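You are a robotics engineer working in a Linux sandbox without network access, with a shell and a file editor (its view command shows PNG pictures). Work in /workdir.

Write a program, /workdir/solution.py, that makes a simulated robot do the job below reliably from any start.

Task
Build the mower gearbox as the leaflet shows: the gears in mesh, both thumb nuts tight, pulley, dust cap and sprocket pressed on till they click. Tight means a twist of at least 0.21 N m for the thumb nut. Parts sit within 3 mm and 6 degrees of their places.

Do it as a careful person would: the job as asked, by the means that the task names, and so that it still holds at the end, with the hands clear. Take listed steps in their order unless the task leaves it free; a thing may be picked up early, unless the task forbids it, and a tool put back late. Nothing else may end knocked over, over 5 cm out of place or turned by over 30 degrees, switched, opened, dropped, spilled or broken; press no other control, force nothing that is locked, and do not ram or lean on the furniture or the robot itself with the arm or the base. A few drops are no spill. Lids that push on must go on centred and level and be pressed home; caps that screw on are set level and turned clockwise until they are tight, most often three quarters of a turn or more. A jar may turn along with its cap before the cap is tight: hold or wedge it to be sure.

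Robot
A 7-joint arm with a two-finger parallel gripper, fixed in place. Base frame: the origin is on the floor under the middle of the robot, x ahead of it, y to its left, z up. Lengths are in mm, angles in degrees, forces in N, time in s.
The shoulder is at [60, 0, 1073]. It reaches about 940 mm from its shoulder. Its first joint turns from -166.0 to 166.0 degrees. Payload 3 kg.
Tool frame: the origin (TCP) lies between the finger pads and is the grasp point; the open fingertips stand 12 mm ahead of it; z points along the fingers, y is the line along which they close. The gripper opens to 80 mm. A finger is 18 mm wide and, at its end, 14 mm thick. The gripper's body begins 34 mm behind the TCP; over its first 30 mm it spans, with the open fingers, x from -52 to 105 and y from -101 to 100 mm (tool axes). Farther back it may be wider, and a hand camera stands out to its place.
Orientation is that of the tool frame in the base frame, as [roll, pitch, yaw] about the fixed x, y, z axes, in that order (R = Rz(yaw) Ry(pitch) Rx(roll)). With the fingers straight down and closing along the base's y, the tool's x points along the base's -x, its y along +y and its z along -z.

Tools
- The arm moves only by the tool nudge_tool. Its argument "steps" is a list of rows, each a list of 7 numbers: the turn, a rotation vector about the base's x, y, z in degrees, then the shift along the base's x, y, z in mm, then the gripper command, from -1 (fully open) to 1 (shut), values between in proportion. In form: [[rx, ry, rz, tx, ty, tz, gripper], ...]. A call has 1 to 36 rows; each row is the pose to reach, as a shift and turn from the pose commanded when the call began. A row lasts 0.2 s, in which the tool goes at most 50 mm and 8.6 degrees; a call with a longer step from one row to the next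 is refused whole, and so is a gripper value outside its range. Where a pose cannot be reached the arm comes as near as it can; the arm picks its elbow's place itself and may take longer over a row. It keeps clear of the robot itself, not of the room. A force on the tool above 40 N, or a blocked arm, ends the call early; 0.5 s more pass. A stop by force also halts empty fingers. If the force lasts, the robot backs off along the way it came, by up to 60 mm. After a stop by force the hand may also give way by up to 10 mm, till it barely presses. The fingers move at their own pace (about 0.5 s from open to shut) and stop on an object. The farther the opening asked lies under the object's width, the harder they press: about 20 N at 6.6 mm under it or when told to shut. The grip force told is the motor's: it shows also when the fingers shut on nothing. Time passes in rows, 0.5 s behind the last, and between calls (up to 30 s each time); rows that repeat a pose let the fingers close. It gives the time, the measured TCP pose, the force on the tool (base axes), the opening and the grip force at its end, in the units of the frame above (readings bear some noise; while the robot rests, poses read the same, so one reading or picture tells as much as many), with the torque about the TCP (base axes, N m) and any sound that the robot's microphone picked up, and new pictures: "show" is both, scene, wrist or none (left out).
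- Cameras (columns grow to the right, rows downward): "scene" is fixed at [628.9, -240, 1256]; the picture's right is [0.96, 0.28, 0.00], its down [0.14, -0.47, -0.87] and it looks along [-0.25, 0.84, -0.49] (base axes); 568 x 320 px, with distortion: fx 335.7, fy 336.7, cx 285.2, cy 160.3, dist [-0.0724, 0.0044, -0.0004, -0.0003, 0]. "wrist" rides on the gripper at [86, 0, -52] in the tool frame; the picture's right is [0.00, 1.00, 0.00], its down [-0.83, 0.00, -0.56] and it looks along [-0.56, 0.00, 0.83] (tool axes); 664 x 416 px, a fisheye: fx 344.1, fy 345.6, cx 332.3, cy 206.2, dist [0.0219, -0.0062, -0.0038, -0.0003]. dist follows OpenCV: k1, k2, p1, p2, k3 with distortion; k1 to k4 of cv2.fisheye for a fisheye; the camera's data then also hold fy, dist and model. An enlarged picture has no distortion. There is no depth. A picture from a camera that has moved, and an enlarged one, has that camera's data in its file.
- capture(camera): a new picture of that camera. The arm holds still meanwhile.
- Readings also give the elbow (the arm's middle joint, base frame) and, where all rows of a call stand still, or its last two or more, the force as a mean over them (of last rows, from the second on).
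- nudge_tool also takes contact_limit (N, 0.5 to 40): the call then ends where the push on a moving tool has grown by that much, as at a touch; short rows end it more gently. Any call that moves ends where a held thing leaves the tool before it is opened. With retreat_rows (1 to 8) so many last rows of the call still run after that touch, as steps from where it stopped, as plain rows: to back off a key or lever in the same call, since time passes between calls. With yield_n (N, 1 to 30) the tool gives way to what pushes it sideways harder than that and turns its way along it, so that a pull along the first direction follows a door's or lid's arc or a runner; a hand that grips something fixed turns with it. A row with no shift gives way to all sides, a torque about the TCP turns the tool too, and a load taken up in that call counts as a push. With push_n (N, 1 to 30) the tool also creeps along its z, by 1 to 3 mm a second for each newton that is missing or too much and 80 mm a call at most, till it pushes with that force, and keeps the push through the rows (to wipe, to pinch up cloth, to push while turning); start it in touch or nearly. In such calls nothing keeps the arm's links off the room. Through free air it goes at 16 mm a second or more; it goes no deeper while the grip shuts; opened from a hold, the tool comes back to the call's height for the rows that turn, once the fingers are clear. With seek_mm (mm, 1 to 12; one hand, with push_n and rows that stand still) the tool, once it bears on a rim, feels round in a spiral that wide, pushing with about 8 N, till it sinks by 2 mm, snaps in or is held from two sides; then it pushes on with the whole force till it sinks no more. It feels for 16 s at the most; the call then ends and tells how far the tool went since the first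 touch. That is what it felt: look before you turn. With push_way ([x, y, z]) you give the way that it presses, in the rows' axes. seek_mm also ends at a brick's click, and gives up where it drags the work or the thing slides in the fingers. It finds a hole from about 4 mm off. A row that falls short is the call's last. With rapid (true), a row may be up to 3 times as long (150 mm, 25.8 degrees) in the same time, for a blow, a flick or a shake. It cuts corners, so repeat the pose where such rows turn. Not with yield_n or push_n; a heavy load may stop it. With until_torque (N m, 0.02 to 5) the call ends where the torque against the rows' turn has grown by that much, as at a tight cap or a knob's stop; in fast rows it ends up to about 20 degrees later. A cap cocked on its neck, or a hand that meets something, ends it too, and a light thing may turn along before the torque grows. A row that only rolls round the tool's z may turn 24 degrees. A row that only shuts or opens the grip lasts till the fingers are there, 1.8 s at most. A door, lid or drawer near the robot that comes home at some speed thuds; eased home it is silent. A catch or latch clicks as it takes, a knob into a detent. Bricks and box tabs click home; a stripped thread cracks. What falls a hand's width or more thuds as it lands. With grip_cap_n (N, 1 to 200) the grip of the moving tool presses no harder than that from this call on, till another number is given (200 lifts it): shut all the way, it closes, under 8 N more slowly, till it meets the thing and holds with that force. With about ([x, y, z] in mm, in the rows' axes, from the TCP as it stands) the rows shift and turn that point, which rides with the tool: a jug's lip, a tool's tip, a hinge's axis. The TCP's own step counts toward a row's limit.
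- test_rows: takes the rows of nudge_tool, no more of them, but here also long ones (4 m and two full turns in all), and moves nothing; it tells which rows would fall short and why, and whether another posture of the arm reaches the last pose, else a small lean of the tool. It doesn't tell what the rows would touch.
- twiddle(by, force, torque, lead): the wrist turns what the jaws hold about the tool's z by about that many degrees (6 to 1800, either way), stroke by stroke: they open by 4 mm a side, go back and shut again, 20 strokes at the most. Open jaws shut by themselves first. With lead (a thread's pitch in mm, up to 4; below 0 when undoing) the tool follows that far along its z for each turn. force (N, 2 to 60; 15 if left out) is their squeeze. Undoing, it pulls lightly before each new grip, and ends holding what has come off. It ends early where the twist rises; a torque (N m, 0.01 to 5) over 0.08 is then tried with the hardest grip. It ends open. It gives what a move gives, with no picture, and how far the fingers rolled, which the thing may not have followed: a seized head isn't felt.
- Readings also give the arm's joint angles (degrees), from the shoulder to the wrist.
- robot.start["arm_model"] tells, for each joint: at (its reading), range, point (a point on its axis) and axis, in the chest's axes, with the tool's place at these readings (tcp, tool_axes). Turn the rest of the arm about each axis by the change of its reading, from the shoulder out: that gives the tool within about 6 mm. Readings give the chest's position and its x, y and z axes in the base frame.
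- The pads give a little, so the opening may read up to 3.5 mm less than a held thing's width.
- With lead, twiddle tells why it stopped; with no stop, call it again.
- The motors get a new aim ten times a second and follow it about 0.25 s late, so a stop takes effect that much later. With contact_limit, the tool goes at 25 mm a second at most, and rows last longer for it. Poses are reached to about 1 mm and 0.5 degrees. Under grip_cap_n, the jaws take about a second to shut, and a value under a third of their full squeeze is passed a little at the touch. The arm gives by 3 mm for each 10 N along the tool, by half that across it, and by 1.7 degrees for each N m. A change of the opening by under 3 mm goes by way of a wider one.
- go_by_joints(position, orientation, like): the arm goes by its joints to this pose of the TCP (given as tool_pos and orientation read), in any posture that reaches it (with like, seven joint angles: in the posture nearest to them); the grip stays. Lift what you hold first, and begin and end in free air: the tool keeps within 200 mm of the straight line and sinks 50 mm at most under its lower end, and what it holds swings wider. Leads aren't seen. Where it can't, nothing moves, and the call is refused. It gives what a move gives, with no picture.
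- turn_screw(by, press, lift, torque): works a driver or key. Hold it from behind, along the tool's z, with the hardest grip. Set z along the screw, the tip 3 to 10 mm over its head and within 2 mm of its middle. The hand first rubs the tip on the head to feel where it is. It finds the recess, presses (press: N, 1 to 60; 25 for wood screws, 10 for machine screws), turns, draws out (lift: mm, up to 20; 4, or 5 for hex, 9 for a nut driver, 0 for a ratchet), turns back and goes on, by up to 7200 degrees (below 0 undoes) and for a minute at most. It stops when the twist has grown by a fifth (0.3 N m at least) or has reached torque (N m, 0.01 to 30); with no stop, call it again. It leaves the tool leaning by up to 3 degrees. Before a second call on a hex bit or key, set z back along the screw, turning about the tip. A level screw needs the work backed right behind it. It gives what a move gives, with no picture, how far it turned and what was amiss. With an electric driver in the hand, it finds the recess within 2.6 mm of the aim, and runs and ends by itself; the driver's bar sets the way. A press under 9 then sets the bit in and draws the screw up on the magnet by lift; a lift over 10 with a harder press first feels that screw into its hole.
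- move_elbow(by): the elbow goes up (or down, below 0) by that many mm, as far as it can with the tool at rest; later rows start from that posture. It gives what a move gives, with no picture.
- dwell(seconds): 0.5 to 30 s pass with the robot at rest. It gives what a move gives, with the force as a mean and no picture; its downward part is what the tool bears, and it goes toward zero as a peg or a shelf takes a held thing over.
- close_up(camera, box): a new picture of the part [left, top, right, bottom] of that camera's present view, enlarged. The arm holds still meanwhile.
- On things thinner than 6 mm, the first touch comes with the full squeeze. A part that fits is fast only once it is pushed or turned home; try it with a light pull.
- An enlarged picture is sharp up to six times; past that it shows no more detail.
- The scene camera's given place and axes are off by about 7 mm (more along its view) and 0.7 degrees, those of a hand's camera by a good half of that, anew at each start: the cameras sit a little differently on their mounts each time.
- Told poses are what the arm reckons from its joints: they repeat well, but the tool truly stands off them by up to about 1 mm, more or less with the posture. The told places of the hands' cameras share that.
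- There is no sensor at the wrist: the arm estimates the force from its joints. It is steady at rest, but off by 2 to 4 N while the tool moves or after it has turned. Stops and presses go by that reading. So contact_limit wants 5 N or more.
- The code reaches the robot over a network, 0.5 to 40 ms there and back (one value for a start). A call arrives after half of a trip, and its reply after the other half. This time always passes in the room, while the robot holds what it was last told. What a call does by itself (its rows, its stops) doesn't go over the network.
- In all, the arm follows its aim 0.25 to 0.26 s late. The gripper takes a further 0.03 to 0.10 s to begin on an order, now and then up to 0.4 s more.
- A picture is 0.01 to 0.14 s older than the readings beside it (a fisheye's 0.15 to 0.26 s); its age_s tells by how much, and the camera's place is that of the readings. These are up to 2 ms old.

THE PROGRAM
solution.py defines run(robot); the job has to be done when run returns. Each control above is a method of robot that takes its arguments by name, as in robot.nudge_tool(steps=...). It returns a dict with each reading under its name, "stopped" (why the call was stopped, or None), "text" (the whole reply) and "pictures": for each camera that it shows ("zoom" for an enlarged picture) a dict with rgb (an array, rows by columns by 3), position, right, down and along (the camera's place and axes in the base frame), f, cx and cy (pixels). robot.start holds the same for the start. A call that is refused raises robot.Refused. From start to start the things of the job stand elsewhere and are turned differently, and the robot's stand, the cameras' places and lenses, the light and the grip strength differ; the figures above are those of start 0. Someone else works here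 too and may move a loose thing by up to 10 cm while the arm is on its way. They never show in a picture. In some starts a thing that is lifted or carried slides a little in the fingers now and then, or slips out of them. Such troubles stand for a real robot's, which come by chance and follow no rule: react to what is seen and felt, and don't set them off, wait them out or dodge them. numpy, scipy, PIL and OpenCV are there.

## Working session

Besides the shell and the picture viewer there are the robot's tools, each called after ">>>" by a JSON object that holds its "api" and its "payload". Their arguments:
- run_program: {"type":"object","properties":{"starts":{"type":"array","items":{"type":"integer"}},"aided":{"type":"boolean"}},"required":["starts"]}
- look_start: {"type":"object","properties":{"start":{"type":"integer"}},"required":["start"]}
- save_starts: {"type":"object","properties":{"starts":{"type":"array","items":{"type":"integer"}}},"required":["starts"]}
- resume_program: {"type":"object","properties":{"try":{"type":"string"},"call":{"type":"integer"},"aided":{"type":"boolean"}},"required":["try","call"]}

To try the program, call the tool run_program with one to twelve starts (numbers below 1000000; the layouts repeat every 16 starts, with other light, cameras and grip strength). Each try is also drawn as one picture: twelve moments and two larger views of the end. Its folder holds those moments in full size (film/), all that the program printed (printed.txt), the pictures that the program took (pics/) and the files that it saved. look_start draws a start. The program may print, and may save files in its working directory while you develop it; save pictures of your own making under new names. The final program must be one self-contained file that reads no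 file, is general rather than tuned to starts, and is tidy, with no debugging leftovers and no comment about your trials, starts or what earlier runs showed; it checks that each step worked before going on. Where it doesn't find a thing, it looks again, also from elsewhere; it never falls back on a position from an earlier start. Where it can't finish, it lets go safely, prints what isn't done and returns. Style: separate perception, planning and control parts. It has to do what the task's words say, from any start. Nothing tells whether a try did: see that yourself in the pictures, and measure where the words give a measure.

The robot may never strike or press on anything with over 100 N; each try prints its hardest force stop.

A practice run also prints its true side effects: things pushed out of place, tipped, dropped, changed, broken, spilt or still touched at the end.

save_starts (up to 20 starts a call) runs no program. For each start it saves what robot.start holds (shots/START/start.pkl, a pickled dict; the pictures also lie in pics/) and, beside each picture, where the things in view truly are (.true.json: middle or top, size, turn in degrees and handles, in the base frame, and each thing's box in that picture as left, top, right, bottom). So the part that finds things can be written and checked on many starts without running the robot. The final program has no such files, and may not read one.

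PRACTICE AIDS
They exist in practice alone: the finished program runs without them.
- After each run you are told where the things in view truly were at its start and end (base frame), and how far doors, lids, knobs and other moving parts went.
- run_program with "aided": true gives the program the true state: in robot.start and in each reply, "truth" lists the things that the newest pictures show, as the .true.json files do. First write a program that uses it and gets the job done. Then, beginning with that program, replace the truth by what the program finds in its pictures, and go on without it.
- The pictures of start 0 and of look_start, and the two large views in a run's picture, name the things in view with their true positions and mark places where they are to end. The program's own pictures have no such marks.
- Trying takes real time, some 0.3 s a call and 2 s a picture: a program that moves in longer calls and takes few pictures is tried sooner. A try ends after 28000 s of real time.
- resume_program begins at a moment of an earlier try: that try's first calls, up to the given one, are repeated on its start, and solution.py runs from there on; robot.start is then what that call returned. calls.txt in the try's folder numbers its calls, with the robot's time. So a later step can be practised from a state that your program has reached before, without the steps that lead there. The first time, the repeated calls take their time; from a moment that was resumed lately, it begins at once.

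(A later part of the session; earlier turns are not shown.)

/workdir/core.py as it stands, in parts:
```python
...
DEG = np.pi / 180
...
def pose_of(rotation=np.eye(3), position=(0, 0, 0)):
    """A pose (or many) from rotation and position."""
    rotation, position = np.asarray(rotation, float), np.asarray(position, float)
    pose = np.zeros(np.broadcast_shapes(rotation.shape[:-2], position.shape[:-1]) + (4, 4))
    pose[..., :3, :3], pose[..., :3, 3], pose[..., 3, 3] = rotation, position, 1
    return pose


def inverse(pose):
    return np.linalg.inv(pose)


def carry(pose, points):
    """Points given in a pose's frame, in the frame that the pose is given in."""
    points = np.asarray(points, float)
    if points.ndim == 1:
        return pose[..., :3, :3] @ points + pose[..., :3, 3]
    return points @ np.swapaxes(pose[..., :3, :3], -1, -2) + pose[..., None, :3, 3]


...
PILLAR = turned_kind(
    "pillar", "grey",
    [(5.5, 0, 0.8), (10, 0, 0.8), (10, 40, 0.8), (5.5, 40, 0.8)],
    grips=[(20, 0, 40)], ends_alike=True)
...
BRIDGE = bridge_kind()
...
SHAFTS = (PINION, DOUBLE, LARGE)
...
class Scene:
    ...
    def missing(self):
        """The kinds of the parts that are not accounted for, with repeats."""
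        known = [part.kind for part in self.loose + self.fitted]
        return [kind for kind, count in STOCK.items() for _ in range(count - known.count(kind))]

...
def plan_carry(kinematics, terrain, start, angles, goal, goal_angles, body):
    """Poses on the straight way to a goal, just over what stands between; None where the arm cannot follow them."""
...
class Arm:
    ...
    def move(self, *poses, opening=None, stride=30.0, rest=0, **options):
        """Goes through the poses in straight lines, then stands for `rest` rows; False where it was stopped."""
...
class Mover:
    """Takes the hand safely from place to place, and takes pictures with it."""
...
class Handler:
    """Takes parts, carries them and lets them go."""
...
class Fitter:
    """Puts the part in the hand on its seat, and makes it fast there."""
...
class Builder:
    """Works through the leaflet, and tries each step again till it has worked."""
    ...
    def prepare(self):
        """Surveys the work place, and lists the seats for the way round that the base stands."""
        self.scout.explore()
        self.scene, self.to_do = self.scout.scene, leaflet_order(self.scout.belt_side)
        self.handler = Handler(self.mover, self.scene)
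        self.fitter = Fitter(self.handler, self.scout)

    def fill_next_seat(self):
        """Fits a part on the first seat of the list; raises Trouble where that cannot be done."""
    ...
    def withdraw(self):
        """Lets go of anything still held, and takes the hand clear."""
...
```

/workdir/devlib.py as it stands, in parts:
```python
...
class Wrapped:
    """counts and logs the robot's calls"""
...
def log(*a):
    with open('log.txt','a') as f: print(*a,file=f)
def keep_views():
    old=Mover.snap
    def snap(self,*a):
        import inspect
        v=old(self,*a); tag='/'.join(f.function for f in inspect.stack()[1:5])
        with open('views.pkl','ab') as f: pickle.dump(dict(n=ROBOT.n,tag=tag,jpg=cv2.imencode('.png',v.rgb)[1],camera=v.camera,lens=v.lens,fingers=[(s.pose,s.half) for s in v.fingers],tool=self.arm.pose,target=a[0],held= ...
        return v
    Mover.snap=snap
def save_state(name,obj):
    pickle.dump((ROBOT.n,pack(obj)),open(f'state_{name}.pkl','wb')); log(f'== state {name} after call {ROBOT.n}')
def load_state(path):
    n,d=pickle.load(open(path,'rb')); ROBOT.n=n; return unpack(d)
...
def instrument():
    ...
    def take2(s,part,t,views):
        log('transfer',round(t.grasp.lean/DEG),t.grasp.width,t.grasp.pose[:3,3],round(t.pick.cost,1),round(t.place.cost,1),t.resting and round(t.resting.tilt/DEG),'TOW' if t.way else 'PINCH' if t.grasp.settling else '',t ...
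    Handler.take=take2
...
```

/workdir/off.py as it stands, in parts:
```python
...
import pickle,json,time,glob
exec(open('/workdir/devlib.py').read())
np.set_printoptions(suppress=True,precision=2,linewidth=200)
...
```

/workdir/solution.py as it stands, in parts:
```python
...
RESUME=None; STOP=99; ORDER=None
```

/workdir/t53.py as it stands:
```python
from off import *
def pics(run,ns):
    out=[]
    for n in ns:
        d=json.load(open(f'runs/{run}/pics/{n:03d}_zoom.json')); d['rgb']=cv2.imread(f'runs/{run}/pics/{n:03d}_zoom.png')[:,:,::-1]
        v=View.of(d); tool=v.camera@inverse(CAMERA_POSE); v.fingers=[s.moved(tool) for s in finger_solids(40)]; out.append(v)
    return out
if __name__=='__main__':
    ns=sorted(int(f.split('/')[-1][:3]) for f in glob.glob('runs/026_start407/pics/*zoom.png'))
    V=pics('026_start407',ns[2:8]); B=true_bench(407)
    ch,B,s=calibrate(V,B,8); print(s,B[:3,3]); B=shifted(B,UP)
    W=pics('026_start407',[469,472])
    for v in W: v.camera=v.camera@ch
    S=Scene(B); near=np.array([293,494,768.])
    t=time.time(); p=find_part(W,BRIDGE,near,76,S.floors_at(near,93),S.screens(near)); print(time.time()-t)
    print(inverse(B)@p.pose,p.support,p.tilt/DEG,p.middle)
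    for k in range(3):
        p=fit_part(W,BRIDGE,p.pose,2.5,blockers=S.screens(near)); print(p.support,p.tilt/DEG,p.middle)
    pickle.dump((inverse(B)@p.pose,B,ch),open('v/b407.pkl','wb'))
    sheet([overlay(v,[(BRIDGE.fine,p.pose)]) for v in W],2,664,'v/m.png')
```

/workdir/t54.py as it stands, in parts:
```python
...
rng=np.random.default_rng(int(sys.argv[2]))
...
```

```bash
cd /workdir; cat > dev4.py <<'E'
def run(robot):
    global ROBOT
    fresh='arm_model' in robot.start and robot.start['time']<1
    seed=int(robot.start['pictures']['scene']['rgb'].sum()) if fresh else 0
    ROBOT=robot=Wrapped(robot); keep_views(); instrument(); t=time.process_time()
    if not fresh:
        b=load_state(RESUME); b.handler=Handler(b.mover,b.scene); b.fitter=Fitter(b.handler,b.scout)
    else:
        b=Builder(robot); b.prepare(); save_state('explored',b); log('missing',[k.name for k in b.scene.missing()])
    robot.B=b.scene.bench; rng=np.random.default_rng(seed); armed=[False]
    travel=Mover.travel
    def dropping(self,terrain,goal,angles):
        arm=self.arm
        if armed[0] and self.held and np.linalg.norm(carry(inverse(robot.B),goal[:3,3])[:2]/(130,45))<1:
            path=plan_carry(self.kinematics,terrain,arm.aim,arm.angles,goal,angles,self.body)
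            if path and len(path)>4:
                armed[0]=False; kind=self.held.kind
                share=rng.uniform(0.2,0.92) if kind is BRIDGE else rng.uniform(0.3,1.0)
                at=share*(len(path)-2); k=int(at)
                pose=pose_of(path[k][:3,:3],path[k][:3,3]+(at-k)*(path[k+1]-path[k])[:3,3])
                arm.move(*path[:k+1],pose,stride=18); arm.move(opening=arm.width+16,rest=2); arm.move(opening=0,rest=3)
                log('DROPPED',kind.name,carry(inverse(robot.B),arm.pose[:3,3]).round()); return False
        return travel(self,terrain,goal,angles)
    Mover.travel=dropping
    failed=[]
    while b.to_do and len(b.to_do)>17-STOP:
        seat=b.to_do[0]; k=17-len(b.to_do); armed[0]=fresh and (seat.kind is BRIDGE or (k>2 and rng.uniform()<0.27))
        log('=====',seat)
        try: b.fill_next_seat()
        except Trouble as e:
            failed.append(seat.kind.name); log('FAILED',e); save_state(f'failed{k}',b); b.to_do.pop(0)
            if seat.kind in (BRIDGE,*SHAFTS,PILLAR): break
        save_state(f'done{k+1}',b)
    b.withdraw()
    print('fitted',len(b.scene.fitted),'failed',failed,'cpu',round(time.process_time()-t))
E
python3 - <<'E'
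s=open('/workdir/devlib.py').read()
s=s.replace("t.resting and round(t.resting.tilt/DEG)); take","t.resting and round(t.resting.tilt/DEG),'TOW' if t.way else 'PINCH' if t.grasp.settling else '',t.resting and carry(B(),t.resting.middle).round()); take")
open('/workdir/devlib.py','w').write(s)
E
./mk.sh dev4.py; python3 lint.py core.py; awk 'length>120' core.py
export OMP_NUM_THREADS=1 OPENBLAS_NUM_THREADS=1; timeout 200 python3 t53.py; timeout 100 python3 t54.py 025_start305 1 '(-114,-70)'; cat t42.py | head -20
```

```text
no doc __post_init__
long 1469 grasps.append(Grasp(inverse(lying) @ pose @ pose_of(position
long 1640 poses = (self.part.pose @ spins_of(kind)[:, None] @ np.array
long 1648 return min((pair for pair in onward if pair[1]), key=lambda 
long 1674 return Transfer(grasp, pick, Stand(place, angles[0], pick.op
            grasps.append(Grasp(inverse(lying) @ pose @ pose_of(position=middle * EY), 2 * np.ceil(width / 2), 0.0, cost,
        poses = (self.part.pose @ spins_of(kind)[:, None] @ np.array([grasp.pose for grasp in grasps])).reshape(-1, 4, 4)
        return min((pair for pair in onward if pair[1]), key=lambda pair: pair[0].cost + pair[1].cost, default=[None])[0]
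        return Transfer(grasp, pick, Stand(place, angles[0], pick.opening, cost), resting, list(way)) if cost < 99 else None
0.7847696858837526 [375.59 574.24 753.85]
5.764020681381226
[[  -1.     -0.01    0.     -1.83]
 [   0.01   -0.98    0.2  -114.22]
 [  -0.      0.2     0.98    8.97]
 [   0.      0.      0.      1.  ]] 0.9118222731208585 11.343227780165769 [294.24 495.45 768.72]
0.9116702240404309 11.337679537974564 [294.24 495.45 768.73]
0.9116814667896922 11.337809634076278 [294.24 495.45 768.73]
0.9116730539927372 11.33623505660744 [294.24 495.45 768.73]
025_start305 [   3. -114.   14.] 3 -15 0 tow at [28.  4. 13.] lean 15 w 40.0 roll -16 cost 4.1+2.3 -> [   8. -145.   17.] hd 18 7s
025_start305 [  3. -70.  11.] -5 6 0 tow at [97. -1. 16.] lean 15 w 41.9 roll 0 cost 5.8+3.5 -> [  71. -126.   17.] hd -20 4s
from off import *
import sys
for d in sorted(glob.glob(f'/workdir/runs/{sys.argv[1]}_start*')):
    run=d.split('/')[-1]; s=int(run.split('start')[1])
    b=state(run,'explored'); S=b.scene; T=true_bench(s); e=inverse(T)@S.bench
    th=[t for t in truth_of(s) if t['name'] in KIND]
    pin=[t for t in th if t['name']=='pinion shaft']
    out=[]; worst=0; used=set()
    for t in th:
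        c=[p for p in S.loose if p.kind is KIND[t['name']]]
        if not c: out.append('MISSING '+t['name']); continue
        p=min(c,key=lambda p:np.linalg.norm(p.middle-t['centre'])); dd=np.linalg.norm(p.middle-t['centre'])
        if dd>4: out.append(f"{t['name']} off {dd:.0f} s{p.support:.2f}")
        else: worst=max(worst,dd)
    print(run,'bench err',e[:3,3].round(1),round(heading_of(e[:3,0])/DEG,2),'belt',b.scout.belt_side,'leaf',None if S.leaflet is None else carry(inverse(S.bench),S.leaflet[:3,3]).round()[:2],len(S.loose),len(th),'worst',round(worst,1),out)
```

>>> {"api": "run_program", "payload": {"starts": [500,501,502,503,504,505,506,507,508,509,510,511], "aided": true}}

```text
start 500: the program ran to its end; ended at 1812 s after 719 calls; force stops 0; side effects: none; picture: runs/027_start500/film.png
truly, at the start (base frame, mm): flanged bush middle [588.0, 482.0, 763.0], turned 89.0 degrees; flanged bush middle [180.0, 534.0, 752.0], turned -30.0 degrees; flanged bush middle [423.0, 290.0, 751.0], turned 69.0 degrees; flanged bush middle [288.0, 646.0, 763.0], turned 40.0 degrees; flanged bush middle [239.0, 588.0, 763.0], turned 172.0 degrees; flanged bush middle [513.0, 711.0, 749.0], turned 62.0 degrees; pinion shaft middle [241.0, 453.0, 782.0], turned 32.0 degrees; double gear shaft middle [139.0, 593.0, 796.0], turned 145.0 degrees; large gear shaft middle [153.0, 803.0, 782.0], turned 75.0 degrees; pillar middle [492.0, 624.0, 774.0], turned 29.0 degrees; pillar middle [486.0, 216.0, 760.0], turned 147.0 degrees; bridge plate middle [339.0, 467.0, 771.0], turned -45.0 degrees; thumb nut middle [737.0, 421.0, 764.0], turned 22.0 degrees; thumb nut middle [670.0, 455.0, 764.0], turned -134.0 degrees; belt pulley middle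 [595.0, 560.0, 764.0], turned 141.0 degrees; dust cap middle [453.0, 246.0, 750.0], turned -100.0 degrees
truly, at the end (base frame, mm): flanged bush middle [478.0, 541.0, 825.0], turned 48.0 degrees; flanged bush middle [415.0, 605.0, 825.0], turned 160.0 degrees; flanged bush middle [415.0, 605.0, 775.0], turned -21.0 degrees; flanged bush middle [478.0, 541.0, 775.0], turned 155.0 degrees; flanged bush middle [447.0, 573.0, 825.0], turned -81.0 degrees; pinion shaft middle [415.0, 605.0, 810.0], turned 25.0 degrees; double gear shaft middle [447.0, 573.0, 810.0], turned 159.0 degrees; large gear shaft middle [478.0, 541.0, 810.0], turned 92.0 degrees; pillar middle [517.0, 501.0, 796.0], turned -97.0 degrees; pillar middle [376.0, 644.0, 796.0], turned -114.0 degrees; bridge plate middle [447.0, 572.0, 821.0], turned 135.0 degrees; thumb nut middle [517.0, 501.0, 836.0], turned 156.0 degrees; thumb nut middle [376.0, 644.0, 836.0], turned 28.0 degrees; belt pulley middle [415.0, 605.0, 846.0], turned 56.0 degrees; dust cap middle [447.0, 573.0, 846.0], turned -37.0 degrees; drive sprocket middle [478.0, 541.0, 846.0], turned -9.0 degrees
The bridge plate needs another go: the part slipped out of the fingers.
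The bush needs another go: the part slipped out of the fingers.
fitted 17 failed [] cpu 289

start 501: the program ran to its end; ended at 1494 s after 845 calls; force stops 0; side effects: none; picture: runs/027_start501/film.png
truly, at the start (base frame, mm): flanged bush middle [230.0, 603.0, 763.0], turned -39.0 degrees; flanged bush middle [282.0, 329.0, 749.0], turned -75.0 degrees; flanged bush middle [432.0, 685.0, 749.0], turned -35.0 degrees; flanged bush middle [592.0, 581.0, 749.0], turned 110.0 degrees; flanged bush middle [616.0, 455.0, 763.0], turned 164.0 degrees; pinion shaft middle [370.0, 751.0, 782.0], turned 71.0 degrees; double gear shaft middle [163.0, 812.0, 782.0], turned 78.0 degrees; large gear shaft middle [173.0, 647.0, 796.0], turned -45.0 degrees; pillar middle [624.0, 399.0, 774.0], turned -62.0 degrees; pillar middle [527.0, 396.0, 774.0], turned 16.0 degrees; bridge plate middle [304.0, 431.0, 771.0], turned -45.0 degrees; thumb nut middle [619.0, 263.0, 764.0], turned -26.0 degrees; thumb nut middle [387.0, 279.0, 764.0], turned 140.0 degrees; belt pulley middle [710.0, 434.0, 750.0], turned 156.0 degrees; dust cap middle [667.0, 315.0, 764.0], turned -23.0 degrees; drive sprocket middle [514.0, 148.0, 764.0], turned -159.0 degrees
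truly, at the end (base frame, mm): flanged bush middle [443.0, 505.0, 775.0], turned -44.0 degrees; flanged bush middle [282.0, 329.0, 749.0], turned -75.0 degrees; flanged bush middle [432.0, 685.0, 749.0], turned -35.0 degrees; flanged bush middle [592.0, 581.0, 749.0], turned 110.0 degrees; flanged bush middle [379.0, 569.0, 775.0], turned -180.0 degrees; pinion shaft middle [379.0, 569.0, 810.0], turned -93.0 degrees; double gear shaft middle [411.0, 537.0, 810.0], turned 113.0 degrees; large gear shaft middle [443.0, 505.0, 810.0], turned -34.0 degrees; pillar middle [340.0, 608.0, 796.0], turned -3.0 degrees; pillar middle [481.0, 467.0, 796.0], turned 51.0 degrees; bridge plate middle [311.0, 459.0, 763.0], turned -103.0 degrees; thumb nut middle [619.0, 263.0, 764.0], turned -26.0 degrees; thumb nut middle [387.0, 279.0, 764.0], turned 140.0 degrees; belt pulley middle [710.0, 434.0, 750.0], turned 156.0 degrees; dust cap middle [667.0, 316.0, 764.0], turned -23.0 degrees; drive sprocket middle [514.0, 148.0, 764.0], turned -159.0 degrees
The pinion shaft needs another go: the part slipped out of the fingers.
The double gear shaft needs another go: the part slipped out of the fingers.
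The bridge plate needs another go: the part slipped out of the fingers.
The bridge plate needs another go: the fingers did not close on the part.
fitted 8 failed ['bridge plate'] cpu 473

start 502: the program ran to its end; ended at 2602 s after 1217 calls; force stops 0; side effects: none; picture: runs/027_start502/film.png
truly, at the start (base frame, mm): flanged bush middle [341.0, 563.0, 763.0], turned -81.0 degrees; flanged bush middle [708.0, 349.0, 763.0], turned -18.0 degrees; flanged bush middle [542.0, 573.0, 749.0], turned -153.0 degrees; flanged bush middle [320.0, 277.0, 749.0], turned 112.0 degrees; pinion shaft middle [254.0, 458.0, 796.0], turned 86.0 degrees; double gear shaft middle [184.0, 697.0, 782.0], turned -17.0 degrees; large gear shaft middle [398.0, 722.0, 782.0], turned 23.0 degrees; pillar middle [480.0, 219.0, 774.0], turned 36.0 degrees; pillar middle [761.0, 281.0, 774.0], turned -16.0 degrees; bridge plate middle [375.0, 361.0, 771.0], turned -45.0 degrees; thumb nut middle [556.0, 519.0, 764.0], turned -86.0 degrees; thumb nut middle [628.0, 465.0, 764.0], turned 156.0 degrees; belt pulley middle [651.0, 130.0, 764.0], turned -88.0 degrees; dust cap middle [385.0, 228.0, 750.0], turned 164.0 degrees; drive sprocket middle [556.0, 143.0, 764.0], turned -134.0 degrees
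truly, at the end (base frame, mm): flanged bush middle [480.0, 467.0, 825.0], turned 161.0 degrees; flanged bush middle [512.0, 434.0, 825.0], turned 30.0 degrees; pinion shaft middle [448.0, 499.0, 810.0], turned 71.0 degrees; double gear shaft middle [480.0, 467.0, 810.0], turned 3.0 degrees; large gear shaft middle [512.0, 434.0, 810.0], turned -39.0 degrees; pillar middle [551.0, 396.0, 796.0], turned -51.0 degrees; bridge plate middle [480.0, 467.0, 821.0], turned 135.0 degrees; thumb nut middle [551.0, 396.0, 836.0], turned -136.0 degrees; thumb nut middle [409.0, 537.0, 836.0], turned 152.0 degrees; belt pulley middle [448.0, 499.0, 846.0], turned -3.0 degrees; dust cap middle [480.0, 467.0, 846.0], turned -150.0 degrees; drive sprocket middle [512.0, 434.0, 846.0], turned -22.0 degrees; gearbox base middle [480.0, 466.0, 794.0], turned -45.0 degrees; gearbox board middle [445.0, 431.0, 755.0], turned -45.0 degrees; gearbox leaflet middle [710.0, 683.0, 873.0], turned -41.0 degrees
The bush needs another go: the part slipped out of the fingers.
The pinion shaft needs another go: the part slipped out of the fingers.
The bridge plate needs another go: the part slipped out of the fingers.
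The bridge plate needs another go: the fingers did not close on the part.
The bridge plate needs another go: the part slipped out of the fingers.
The bush needs another go: the part slipped out of the fingers.
The bush needs another go: the part slipped out of the fingers.
The bush needs another go: the part slipped out of the fingers.
The bush needs another go: the part slipped out of the fingers.
The bush needs another go: the part slipped out of the fingers.
The bush needs another go: the part slipped out of the fingers.
The dust cap needs another go: the part slipped out of the fingers.
The sprocket needs another go: the part slipped out of the fingers.
fitted 17 failed [] cpu 684

start 503: the program ran to its end; ended at 4124 s after 1568 calls; force stops 0; side effects: none; picture: runs/027_start503/film.png
truly, at the start (base frame, mm): flanged bush middle [53.0, 644.0, 763.0], turned -87.0 degrees; flanged bush middle [226.0, 393.0, 749.0], turned -63.0 degrees; flanged bush middle [122.0, 843.0, 752.0], turned -136.0 degrees; flanged bush middle [543.0, 580.0, 751.0], turned 135.0 degrees; flanged bush middle [424.0, 649.0, 763.0], turned 27.0 degrees; flanged bush middle [381.0, 227.0, 749.0], turned -107.0 degrees; pinion shaft middle [106.0, 533.0, 782.0], turned -7.0 degrees; double gear shaft middle [184.0, 778.0, 796.0], turned -45.0 degrees; large gear shaft middle [295.0, 822.0, 782.0], turned 48.0 degrees; pillar middle [583.0, 443.0, 774.0], turned -69.0 degrees; pillar middle [500.0, 210.0, 774.0], turned -150.0 degrees; bridge plate middle [269.0, 467.0, 771.0], turned -45.0 degrees; thumb nut middle [436.0, 721.0, 750.0], turned 32.0 degrees; thumb nut middle [436.0, 182.0, 754.0], turned 128.0 degrees; belt pulley middle [660.0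, 390.0, 764.0], turned 123.0 degrees; dust cap middle [537.0, 268.0, 764.0], turned 59.0 degrees
truly, at the end (base frame, mm): flanged bush middle [406.0, 543.0, 775.0], turned -12.0 degrees; flanged bush middle [406.0, 543.0, 825.0], turned -14.0 degrees; flanged bush middle [375.0, 575.0, 825.0], turned 2.0 degrees; flanged bush middle [343.0, 607.0, 775.0], turned -41.0 degrees; flanged bush middle [343.0, 607.0, 825.0], turned 70.0 degrees; pinion shaft middle [343.0, 607.0, 810.0], turned -16.0 degrees; double gear shaft middle [375.0, 575.0, 810.0], turned -44.0 degrees; large gear shaft middle [406.0, 543.0, 810.0], turned -78.0 degrees; pillar middle [304.0, 646.0, 796.0], turned -18.0 degrees; pillar middle [445.0, 504.0, 796.0], turned -75.0 degrees; bridge plate middle [374.0, 575.0, 821.0], turned -45.0 degrees; thumb nut middle [304.0, 645.0, 836.0], turned 140.0 degrees; thumb nut middle [445.0, 504.0, 836.0], turned -39.0 degrees; belt pulley middle [460.0, 291.0, 764.0], turned 59.0 degrees; dust cap middle [375.0, 575.0, 846.0], turned 104.0 degrees; drive sprocket middle [406.0, 543.0, 846.0], turned 116.0 degrees
The large gear shaft needs another go: the arm found no way.
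The bridge plate needs another go: the part slipped out of the fingers.
The pulley needs another go: the part slipped out of the fingers.
The pulley needs another go: the part does not go on.
The pulley needs another go: the part does not go on.
The pulley needs another go: the part does not go on.
The pulley needs another go: the part does not go on.
The pulley needs another go: the part does not go on.
The pulley needs another go: the part does not go on.
The pulley needs another go: the part does not go on.
The pulley needs another go: the part does not go on.
The pulley needs another go: the part does not go on.
The pulley needs another go: the part does not go on.
The pulley needs another go: the part does not go on.
The pulley needs another go: the part does not go on.
The pulley needs another go: the part does not go on.
The pulley needs another go: the part does not go on.
The pulley needs another go: the part does not go on.
The pulley needs another go: the part does not go on.
The pulley needs another go: the part does not go on.
fitted 16 failed ['pulley'] cpu 700

start 504: the program ran to its end; ended at 1751 s after 973 calls; force stops 0; side effects: none; picture: runs/027_start504/film.png
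truly, at the start (base frame, mm): flanged bush middle [310.0, 354.0, 763.0], turned -112.0 degrees; flanged bush middle [250.0, 375.0, 749.0], turned 32.0 degrees; flanged bush middle [314.0, 295.0, 749.0], turned 120.0 degrees; flanged bush middle [489.0, 109.0, 749.0], turned -3.0 degrees; flanged bush middle [751.0, 404.0, 749.0], turned 93.0 degrees; flanged bush middle [675.0, 344.0, 763.0], turned -8.0 degrees; pinion shaft middle [381.0, 726.0, 782.0], turned 48.0 degrees; double gear shaft middle [255.0, 707.0, 796.0], turned -45.0 degrees; large gear shaft middle [130.0, 749.0, 773.0], turned -130.0 degrees; pillar middle [651.0, 485.0, 760.0], turned -54.0 degrees; pillar middle [559.0, 117.0, 774.0], turned -132.0 degrees; bridge plate middle [339.0, 396.0, 771.0], turned -45.0 degrees; thumb nut middle [508.0, 324.0, 764.0], turned 172.0 degrees; thumb nut middle [646.0, 421.0, 764.0], turned 151.0 degrees; belt pulley middle [655.0, 223.0, 764.0], turned -133.0 degrees; dust cap middle [401.0, 243.0, 750.0], turned 84.0 degrees
truly, at the end (base frame, mm): flanged bush middle [446.0, 502.0, 775.0], turned -82.0 degrees; flanged bush middle [478.0, 470.0, 775.0], turned 98.0 degrees; flanged bush middle [314.0, 295.0, 749.0], turned 120.0 degrees; flanged bush middle [489.0, 109.0, 749.0], turned -3.0 degrees; flanged bush middle [751.0, 404.0, 749.0], turned 93.0 degrees; flanged bush middle [415.0, 533.0, 779.0], turned -45.0 degrees; pinion shaft middle [424.0, 524.0, 812.0], turned -53.0 degrees; double gear shaft middle [471.0, 707.0, 777.0], turned -16.0 degrees; large gear shaft middle [131.0, 750.0, 773.0], turned -130.0 degrees; pillar middle [651.0, 485.0, 760.0], turned -54.0 degrees; pillar middle [559.0, 117.0, 774.0], turned -132.0 degrees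; bridge plate middle [339.0, 396.0, 771.0], turned -45.0 degrees; thumb nut middle [508.0, 324.0, 764.0], turned 172.0 degrees; thumb nut middle [646.0, 421.0, 764.0], turned 151.0 degrees; belt pulley middle [655.0, 223.0, 764.0], turned -133.0 degrees; dust cap middle [401.0, 243.0, 750.0], turned 84.0 degrees
The pinion shaft needs another go: the arm found no way.
The pinion shaft needs another go: the arm found no way.
The pinion shaft needs another go: the arm found no way.
The pinion shaft needs another go: the arm found no way.
The pinion shaft needs another go: the arm found no way.
The double gear shaft needs another go: the part slipped out of the fingers.
fitted 4 failed ['double gear shaft'] cpu 576

start 505: the program ran to its end; ended at 4723 s after 1815 calls; force stops 0; side effects: none; picture: runs/027_start505/film.png
truly, at the start (base frame, mm): flanged bush middle [51.0, 754.0, 763.0], turned -105.0 degrees; flanged bush middle [121.0, 433.0, 749.0], turned -111.0 degrees; flanged bush middle [552.0, 457.0, 763.0], turned -26.0 degrees; flanged bush middle [448.0, 412.0, 763.0], turned 37.0 degrees; flanged bush middle [604.0, 436.0, 751.0], turned 142.0 degrees; flanged bush middle [369.0, 184.0, 749.0], turned -74.0 degrees; pinion shaft middle [282.0, 756.0, 782.0], turned -97.0 degrees; double gear shaft middle [78.0, 833.0, 779.0], turned -116.0 degrees; large gear shaft middle [76.0, 525.0, 796.0], turned -144.0 degrees; pillar middle [293.0, 247.0, 760.0], turned -85.0 degrees; pillar middle [466.0, 532.0, 774.0], turned 148.0 degrees; bridge plate middle [233.0, 431.0, 771.0], turned -45.0 degrees; thumb nut middle [356.0, 668.0, 764.0], turned -34.0 degrees; thumb nut middle [426.0, 571.0, 764.0], turned 87.0 degrees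; belt pulley middle [645.0, 376.0, 764.0], turned 3.0 degrees; dust cap middle [556.0, 286.0, 764.0], turned 125.0 degrees
truly, at the end (base frame, mm): flanged bush middle [341.0, 538.0, 825.0], turned -73.0 degrees; flanged bush middle [372.0, 506.0, 775.0], turned 161.0 degrees; flanged bush middle [309.0, 570.0, 825.0], turned 39.0 degrees; flanged bush middle [372.0, 506.0, 825.0], turned -24.0 degrees; pinion shaft middle [309.0, 570.0, 810.0], turned -92.0 degrees; double gear shaft middle [341.0, 538.0, 810.0], turned 160.0 degrees; large gear shaft middle [372.0, 506.0, 810.0], turned -134.0 degrees; pillar middle [411.0, 467.0, 796.0], turned 56.0 degrees; pillar middle [270.0, 610.0, 796.0], turned 55.0 degrees; bridge plate middle [340.0, 538.0, 821.0], turned 135.0 degrees; thumb nut middle [270.0, 609.0, 836.0], turned -59.0 degrees; thumb nut middle [410.0, 467.0, 836.0], turned 172.0 degrees; belt pulley middle [459.0, 286.0, 764.0], turned -110.0 degrees; dust cap middle [341.0, 538.0, 846.0], turned 171.0 degrees; drive sprocket middle [372.0, 506.0, 846.0], turned -90.0 degrees; gearbox base middle [340.0, 538.0, 794.0], turned -45.0 degrees
The double gear shaft needs another go: the part slipped out of the fingers.
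The pillar needs another go: the part slipped out of the fingers.
The bridge plate needs another go: the part slipped out of the fingers.
The bridge plate needs another go: the part slipped out of the fingers.
The bridge plate needs another go: the part slipped out of the fingers.
The bridge plate needs another go: the part slipped out of the fingers.
The thumb nut needs another go: the part slipped out of the fingers.
The thumb nut needs another go: the part is no longer where it was.
The pulley needs another go: the part slipped out of the fingers.
The pulley needs another go: the part does not go on.
The pulley needs another go: the part does not go on.
The pulley needs another go: the part does not go on.
The pulley needs another go: the part does not go on.
The pulley needs another go: the part does not go on.
The pulley needs another go: the part does not go on.
The pulley needs another go: the part does not go on.
The pulley needs another go: the part does not go on.
The pulley needs another go: the part does not go on.
The pulley needs another go: the part does not go on.
The pulley needs another go: the part does not go on.
The pulley needs another go: the part does not go on.
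The pulley needs another go: the part does not go on.
The pulley needs another go: the part does not go on.
The pulley needs another go: the part does not go on.
The pulley needs another go: the part does not go on.
The pulley needs another go: the part does not go on.
The pulley needs another go: the part does not go on.
The sprocket needs another go: the part slipped out of the fingers.
fitted 16 failed ['pulley'] cpu 822

start 506: the program ran to its end; ended at 1626 s after 949 calls; force stops 0; side effects: none; picture: runs/027_start506/film.png
truly, at the start (base frame, mm): flanged bush middle [344.0, 277.0, 749.0], turned 22.0 degrees; flanged bush middle [326.0, 501.0, 763.0], turned -45.0 degrees; flanged bush middle [505.0, 632.0, 749.0], turned -164.0 degrees; flanged bush middle [140.0, 570.0, 763.0], turned 61.0 degrees; flanged bush middle [690.0, 223.0, 752.0], turned -147.0 degrees; flanged bush middle [581.0, 580.0, 749.0], turned 166.0 degrees; pinion shaft middle [411.0, 711.0, 782.0], turned -138.0 degrees; double gear shaft middle [152.0, 716.0, 796.0], turned 165.0 degrees; large gear shaft middle [371.0, 779.0, 772.0], turned -59.0 degrees; pillar middle [455.0, 692.0, 760.0], turned -25.0 degrees; pillar middle [730.0, 365.0, 774.0], turned -46.0 degrees; bridge plate middle [339.0, 396.0, 771.0], turned -45.0 degrees; thumb nut middle [626.0, 207.0, 764.0], turned 93.0 degrees; thumb nut middle [601.0, 154.0, 764.0], turned -171.0 degrees; belt pulley middle [615.0, 515.0, 755.0], turned -146.0 degrees; dust cap middle [535.0, 366.0, 764.0], turned -170.0 degrees
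truly, at the end (base frame, mm): flanged bush middle [344.0, 277.0, 749.0], turned 22.0 degrees; flanged bush middle [477.0, 470.0, 775.0], turned -100.0 degrees; flanged bush middle [690.0, 223.0, 752.0], turned -148.0 degrees; flanged bush middle [581.0, 580.0, 749.0], turned 166.0 degrees; pinion shaft middle [414.0, 534.0, 810.0], turned -143.0 degrees; double gear shaft middle [446.0, 503.0, 810.0], turned -176.0 degrees; large gear shaft middle [539.0, 361.0, 781.0], turned -74.0 degrees; pillar middle [455.0, 692.0, 760.0], turned -25.0 degrees; pillar middle [730.0, 365.0, 774.0], turned -46.0 degrees; bridge plate middle [339.0, 396.0, 771.0], turned -45.0 degrees; thumb nut middle [626.0, 207.0, 764.0], turned 93.0 degrees; thumb nut middle [601.0, 154.0, 764.0], turned -171.0 degrees; belt pulley middle [615.0, 515.0, 755.0], turned -146.0 degrees; dust cap middle [493.0, 370.0, 764.0], turned -162.0 degrees; drive sprocket middle [430.0, 267.0, 764.0], turned -131.0 degrees; gearbox base middle [445.0, 502.0, 794.0], turned -45.0 degrees
The large gear shaft needs another go: the part slipped out of the fingers.
fitted 5 failed ['large gear shaft'] cpu 485

start 507: the program ran to its end; ended at 1648 s after 719 calls; force stops 0; side effects: none; picture: runs/027_start507/film.png
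truly, at the start (base frame, mm): flanged bush middle [416.0, 631.0, 749.0], turned -9.0 degrees; flanged bush middle [651.0, 345.0, 763.0], turned 152.0 degrees; flanged bush middle [322.0, 222.0, 749.0], turned -42.0 degrees; flanged bush middle [735.0, 84.0, 763.0], turned 4.0 degrees; flanged bush middle [267.0, 294.0, 749.0], turned 30.0 degrees; flanged bush middle [664.0, 278.0, 763.0], turned -94.0 degrees; pinion shaft middle [537.0, 533.0, 782.0], turned 52.0 degrees; double gear shaft middle [235.0, 367.0, 796.0], turned -67.0 degrees; large gear shaft middle [279.0, 470.0, 796.0], turned -45.0 degrees; pillar middle [800.0, 250.0, 760.0], turned -150.0 degrees; pillar middle [576.0, 477.0, 760.0], turned 27.0 degrees; bridge plate middle [410.0, 255.0, 771.0], turned -45.0 degrees; thumb nut middle [593.0, 416.0, 764.0], turned 0.0 degrees; thumb nut middle [641.0, 8.0, 764.0], turned 173.0 degrees; belt pulley middle [740.0, 226.0, 764.0], turned -159.0 degrees; dust cap middle [517.0, 76.0, 764.0], turned 179.0 degrees
truly, at the end (base frame, mm): flanged bush middle [484.0, 393.0, 825.0], turned -49.0 degrees; flanged bush middle [548.0, 330.0, 825.0], turned -80.0 degrees; flanged bush middle [548.0, 330.0, 775.0], turned 108.0 degrees; flanged bush middle [516.0, 361.0, 825.0], turned -20.0 degrees; pinion shaft middle [484.0, 394.0, 810.0], turned -150.0 degrees; double gear shaft middle [516.0, 361.0, 810.0], turned -129.0 degrees; large gear shaft middle [548.0, 330.0, 810.0], turned -123.0 degrees; pillar middle [586.0, 291.0, 796.0], turned 81.0 degrees; pillar middle [445.0, 431.0, 796.0], turned 27.0 degrees; bridge plate middle [516.0, 361.0, 821.0], turned 135.0 degrees; thumb nut middle [587.0, 291.0, 836.0], turned -53.0 degrees; thumb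 nut middle [445.0, 431.0, 836.0], turned -5.0 degrees; belt pulley middle [484.0, 394.0, 846.0], turned 176.0 degrees; dust cap middle [516.0, 361.0, 846.0], turned 155.0 degrees; drive sprocket middle [548.0, 330.0, 846.0], turned -65.0 degrees; gearbox base middle [516.0, 361.0, 794.0], turned -45.0 degrees
The pinion shaft needs another go: the arm found no way.
The pillar needs another go: the part slipped out of the fingers.
The bridge plate needs another go: the part slipped out of the fingers.
fitted 17 failed [] cpu 331

start 508: the program ran to its end; ended at 2176 s after 1033 calls; force stops 0; side effects: none; picture: runs/027_start508/film.png
truly, at the start (base frame, mm): flanged bush middle [379.0, 296.0, 763.0], turned -65.0 degrees; flanged bush middle [450.0, 265.0, 763.0], turned -40.0 degrees; flanged bush middle [461.0, 696.0, 749.0], turned -42.0 degrees; flanged bush middle [153.0, 487.0, 749.0], turned -179.0 degrees; flanged bush middle [392.0, 668.0, 763.0], turned 7.0 degrees; flanged bush middle [474.0, 592.0, 763.0], turned -158.0 degrees; pinion shaft middle [267.0, 789.0, 796.0], turned 120.0 degrees; double gear shaft middle [170.0, 817.0, 782.0], turned -180.0 degrees; large gear shaft middle [173.0, 647.0, 796.0], turned -45.0 degrees; pillar middle [556.0, 598.0, 760.0], turned -51.0 degrees; pillar middle [691.0, 457.0, 760.0], turned -62.0 degrees; bridge plate middle [304.0, 431.0, 771.0], turned -45.0 degrees; thumb nut middle [551.0, 521.0, 764.0], turned 17.0 degrees; thumb nut middle [641.0, 388.0, 764.0], turned 69.0 degrees; belt pulley middle [286.0, 344.0, 756.0], turned 80.0 degrees; dust cap middle [192.0, 408.0, 750.0], turned 165.0 degrees
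truly, at the end (base frame, mm): flanged bush middle [379.0, 568.0, 825.0], turned 8.0 degrees; flanged bush middle [410.0, 535.0, 825.0], turned -32.0 degrees; flanged bush middle [442.0, 504.0, 825.0], turned -106.0 degrees; flanged bush middle [379.0, 568.0, 775.0], turned 131.0 degrees; pinion shaft middle [379.0, 567.0, 810.0], turned 98.0 degrees; double gear shaft middle [411.0, 535.0, 810.0], turned -12.0 degrees; large gear shaft middle [443.0, 504.0, 810.0], turned -30.0 degrees; pillar middle [340.0, 607.0, 796.0], turned -20.0 degrees; pillar middle [481.0, 465.0, 796.0], turned 150.0 degrees; bridge plate middle [410.0, 536.0, 821.0], turned 135.0 degrees; thumb nut middle [340.0, 607.0, 836.0], turned 37.0 degrees; thumb nut middle [481.0, 466.0, 836.0], turned -20.0 degrees; belt pulley middle [379.0, 567.0, 846.0], turned 134.0 degrees; dust cap middle [411.0, 535.0, 846.0], turned -113.0 degrees; drive sprocket middle [443.0, 504.0, 846.0], turned 25.0 degrees; gearbox base middle [410.0, 536.0, 794.0], turned -45.0 degrees
The pinion shaft needs another go: the part slipped out of the fingers.
The double gear shaft needs another go: the part slipped out of the fingers.
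The large gear shaft needs another go: the part slipped out of the fingers.
The pillar needs another go: the part slipped out of the fingers.
The bridge plate needs another go: the part slipped out of the fingers.
The bush needs another go: the part slipped out of the fingers.
The thumb nut needs another go: the part slipped out of the fingers.
fitted 17 failed [] cpu 504

start 509: the program ran to its end; ended at 1080 s after 349 calls; force stops 0; side effects: none; picture: runs/027_start509/film.png
truly, at the start (base frame, mm): flanged bush middle [502.0, 693.0, 751.0], turned 176.0 degrees; flanged bush middle [522.0, 595.0, 763.0], turned 139.0 degrees; flanged bush middle [380.0, 732.0, 763.0], turned -169.0 degrees; flanged bush middle [628.0, 118.0, 763.0], turned 101.0 degrees; flanged bush middle [320.0, 380.0, 749.0], turned 101.0 degrees; flanged bush middle [711.0, 385.0, 763.0], turned -40.0 degrees; pinion shaft middle [649.0, 543.0, 782.0], turned -121.0 degrees; double gear shaft middle [242.0, 500.0, 796.0], turned -157.0 degrees; large gear shaft middle [279.0, 612.0, 796.0], turned -45.0 degrees; pillar middle [517.0, 220.0, 774.0], turned -167.0 degrees; pillar middle [753.0, 271.0, 774.0], turned -13.0 degrees; bridge plate middle [410.0, 396.0, 771.0], turned -45.0 degrees; thumb nut middle [377.0, 309.0, 750.0], turned 29.0 degrees; thumb nut middle [716.0, 515.0, 750.0], turned 118.0 degrees; belt pulley middle [537.0, 303.0, 764.0], turned -50.0 degrees; dust cap middle [699.0, 179.0, 764.0], turned -105.0 degrees
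truly, at the end (base frame, mm): flanged bush middle [502.0, 693.0, 751.0], turned 176.0 degrees; flanged bush middle [484.0, 534.0, 775.0], turned 79.0 degrees; flanged bush middle [380.0, 732.0, 763.0], turned -169.0 degrees; flanged bush middle [548.0, 470.0, 775.0], turned -27.0 degrees; flanged bush middle [320.0, 380.0, 749.0], turned 101.0 degrees; flanged bush middle [516.0, 502.0, 775.0], turned 19.0 degrees; pinion shaft middle [572.0, 601.0, 764.0], turned 33.0 degrees; double gear shaft middle [242.0, 500.0, 796.0], turned -157.0 degrees; large gear shaft middle [279.0, 612.0, 796.0], turned -45.0 degrees; pillar middle [517.0, 220.0, 774.0], turned -167.0 degrees; pillar middle [753.0, 271.0, 774.0], turned -13.0 degrees; bridge plate middle [410.0, 396.0, 771.0], turned -45.0 degrees; thumb nut middle [377.0, 309.0, 750.0], turned 29.0 degrees; thumb nut middle [716.0, 515.0, 750.0], turned 118.0 degrees; belt pulley middle [537.0, 303.0, 764.0], turned -50.0 degrees; dust cap middle [699.0, 179.0, 764.0], turned -105.0 degrees
The bush needs another go: the part slipped out of the fingers.
The pinion shaft needs another go: the part slipped out of the fingers.
The pinion shaft needs another go: the arm found no way.
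The pinion shaft needs another go: the arm found no way.
The pinion shaft needs another go: the arm found no way.
The pinion shaft needs another go: the arm found no way.
The pinion shaft needs another go: the arm found no way.
The pinion shaft needs another go: the arm found no way.
The pinion shaft needs another go: the arm found no way.
The pinion shaft needs another go: the arm found no way.
The pinion shaft needs another go: the arm found no way.
The pinion shaft needs another go: the arm found no way.
The pinion shaft needs another go: the arm found no way.
The pinion shaft needs another go: the arm found no way.
The pinion shaft needs another go: the arm found no way.
The pinion shaft needs another go: the arm found no way.
The pinion shaft needs another go: the arm found no way.
The pinion shaft needs another go: the arm found no way.
The pinion shaft needs another go: the arm found no way.
The pinion shaft needs another go: the arm found no way.
The pinion shaft needs another go: the arm found no way.
fitted 3 failed ['pinion shaft'] cpu 736

start 510: the program ran to its end; ended at 1365 s after 693 calls; force stops 0; side effects: none; picture: runs/027_start510/film.png
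truly, at the start (base frame, mm): flanged bush middle [132.0, 805.0, 763.0], turned 87.0 degrees; flanged bush middle [450.0, 600.0, 763.0], turned -39.0 degrees; flanged bush middle [387.0, 339.0, 763.0], turned -22.0 degrees; flanged bush middle [155.0, 472.0, 749.0], turned -121.0 degrees; flanged bush middle [235.0, 426.0, 763.0], turned -165.0 degrees; flanged bush middle [445.0, 415.0, 763.0], turned -180.0 degrees; pinion shaft middle [123.0, 518.0, 782.0], turned 175.0 degrees; double gear shaft middle [364.0, 723.0, 796.0], turned -147.0 degrees; large gear shaft middle [138.0, 682.0, 796.0], turned -45.0 degrees; pillar middle [454.0, 697.0, 760.0], turned -73.0 degrees; pillar middle [464.0, 177.0, 760.0], turned 88.0 degrees; bridge plate middle [269.0, 467.0, 771.0], turned -45.0 degrees; thumb nut middle [402.0, 653.0, 764.0], turned 14.0 degrees; thumb nut middle [634.0, 402.0, 764.0], turned -98.0 degrees; belt pulley middle [561.0, 571.0, 755.0], turned 85.0 degrees; dust cap middle [600.0, 335.0, 764.0], turned 37.0 degrees
truly, at the end (base frame, mm): flanged bush middle [132.0, 805.0, 763.0], turned 87.0 degrees; flanged bush middle [450.0, 600.0, 763.0], turned -39.0 degrees; flanged bush middle [343.0, 605.0, 775.0], turned 27.0 degrees; flanged bush middle [155.0, 472.0, 749.0], turned -121.0 degrees; flanged bush middle [407.0, 541.0, 775.0], turned -114.0 degrees; pinion shaft middle [344.0, 605.0, 810.0], turned 162.0 degrees; double gear shaft middle [375.0, 573.0, 810.0], turned -119.0 degrees; large gear shaft middle [407.0, 541.0, 810.0], turned -174.0 degrees; pillar middle [305.0, 643.0, 796.0], turned 1.0 degrees; pillar middle [446.0, 502.0, 796.0], turned -40.0 degrees; bridge plate middle [340.0, 541.0, 766.0], turned -43.0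 degrees; thumb nut middle [402.0, 653.0, 764.0], turned 14.0 degrees; thumb nut middle [634.0, 402.0, 764.0], turned -98.0 degrees; belt pulley middle [561.0, 571.0, 755.0], turned 85.0 degrees; dust cap middle [600.0, 335.0, 764.0], turned 37.0 degrees; drive sprocket middle [428.0, 248.0, 764.0], turned -158.0 degrees
The large gear shaft needs another go: the part slipped out of the fingers.
The pillar needs another go: the part slipped out of the fingers.
The bridge plate needs another go: the part slipped out of the fingers.
The bridge plate needs another go: there is no way to take the part.
The bridge plate needs another go: there is no way to take the part.
The bridge plate needs another go: there is no way to take the part.
The bridge plate needs another go: there is no way to take the part.
The bridge plate needs another go: there is no way to take the part.
The bridge plate needs another go: there is no way to take the part.
The bridge plate needs another go: there is no way to take the part.
The bridge plate needs another go: there is no way to take the part.
The bridge plate needs another go: there is no way to take the part.
The bridge plate needs another go: there is no way to take the part.
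The bridge plate needs another go: there is no way to take the part.
The bridge plate needs another go: there is no way to take the part.
The bridge plate needs another go: there is no way to take the part.
The bridge plate needs another go: there is no way to take the part.
The bridge plate needs another go: there is no way to take the part.
The bridge plate needs another go: there is no way to take the part.
The bridge plate needs another go: there is no way to take the part.
The bridge plate needs another go: there is no way to take the part.
The bridge plate needs another go: there is no way to take the part.
fitted 8 failed ['bridge plate'] cpu 448

start 511: the program ran to its end; ended at 4118 s after 1756 calls; force stops 1, the hardest at 40 N; side effects: none; picture: runs/027_start511/film.png
truly, at the start (base frame, mm): flanged bush middle [365.0, 653.0, 763.0], turned -111.0 degrees; flanged bush middle [100.0, 613.0, 763.0], turned 125.0 degrees; flanged bush middle [325.0, 343.0, 763.0], turned -92.0 degrees; flanged bush middle [12.0, 582.0, 763.0], turned 143.0 degrees; flanged bush middle [513.0, 549.0, 749.0], turned -62.0 degrees; flanged bush middle [519.0, 465.0, 763.0], turned 157.0 degrees; pinion shaft middle [214.0, 776.0, 796.0], turned -52.0 degrees; double gear shaft middle [281.0, 732.0, 796.0], turned -32.0 degrees; large gear shaft middle [67.0, 682.0, 796.0], turned -45.0 degrees; pillar middle [461.0, 529.0, 774.0], turned 84.0 degrees; pillar middle [535.0, 340.0, 774.0], turned -100.0 degrees; bridge plate middle [198.0, 467.0, 771.0], turned -45.0 degrees; thumb nut middle [565.0, 415.0, 764.0], turned 121.0 degrees; thumb nut middle [218.0, 334.0, 750.0], turned -115.0 degrees; belt pulley middle [392.0, 357.0,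 764.0], turned -45.0 degrees; dust cap middle [416.0, 584.0, 764.0], turned 77.0 degrees
truly, at the end (base frame, mm): flanged bush middle [335.0, 542.0, 825.0], turned 137.0 degrees; flanged bush middle [272.0, 606.0, 825.0], turned 27.0 degrees; flanged bush middle [303.0, 574.0, 825.0], turned -8.0 degrees; flanged bush middle [335.0, 542.0, 775.0], turned -139.0 degrees; pinion shaft middle [272.0, 606.0, 810.0], turned -58.0 degrees; double gear shaft middle [303.0, 574.0, 810.0], turned -8.0 degrees; large gear shaft middle [335.0, 542.0, 810.0], turned 9.0 degrees; pillar middle [233.0, 645.0, 796.0], turned 125.0 degrees; pillar middle [374.0, 503.0, 796.0], turned -38.0 degrees; bridge plate middle [303.0, 574.0, 821.0], turned -45.0 degrees; thumb nut middle [233.0, 645.0, 836.0], turned -82.0 degrees; thumb nut middle [374.0, 503.0, 836.0], turned 10.0 degrees; belt pulley middle [215.0, 472.0, 764.0], turned -21.0 degrees; dust cap middle [303.0, 574.0, 846.0], turned -108.0 degrees; drive sprocket middle [335.0, 542.0, 846.0], turned 86.0 degrees; gearbox base middle [304.0, 574.0, 794.0], turned -45.0 degrees
The pinion shaft needs another go: the part slipped out of the fingers.
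The large gear shaft needs another go: the part slipped out of the fingers.
The bridge plate needs another go: the part slipped out of the fingers.
The bridge plate needs another go: the fingers did not close on the part.
The bridge plate needs another go: the part slipped out of the fingers.
The bridge plate needs another go: the part slipped out of the fingers.
The bush needs another go: the part slipped out of the fingers.
The bush needs another go: the part slipped out of the fingers.
The pulley needs another go: the part slipped out of the fingers.
The pulley needs another go: the part is no longer where it was.
The pulley needs another go: the part does not go on.
The pulley needs another go: the part does not go on.
The pulley needs another go: the part does not go on.
The pulley needs another go: the part slipped out of the fingers.
The pulley needs another go: the part does not go on.
The pulley needs another go: the part does not go on.
The pulley needs another go: the part does not go on.
The pulley needs another go: the part does not go on.
The pulley needs another go: the part does not go on.
The pulley needs another go: the part does not go on.
The pulley needs another go: the part does not go on.
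The pulley needs another go: the part does not go on.
The pulley needs another go: the part slipped out of the fingers.
The pulley needs another go: the part slipped out of the fingers.
The pulley needs another go: the part does not go on.
The pulley needs another go: the part does not go on.
The pulley needs another go: the part does not go on.
The dust cap needs another go: the part slipped out of the fingers.
fitted 16 failed ['pulley'] cpu 808
```

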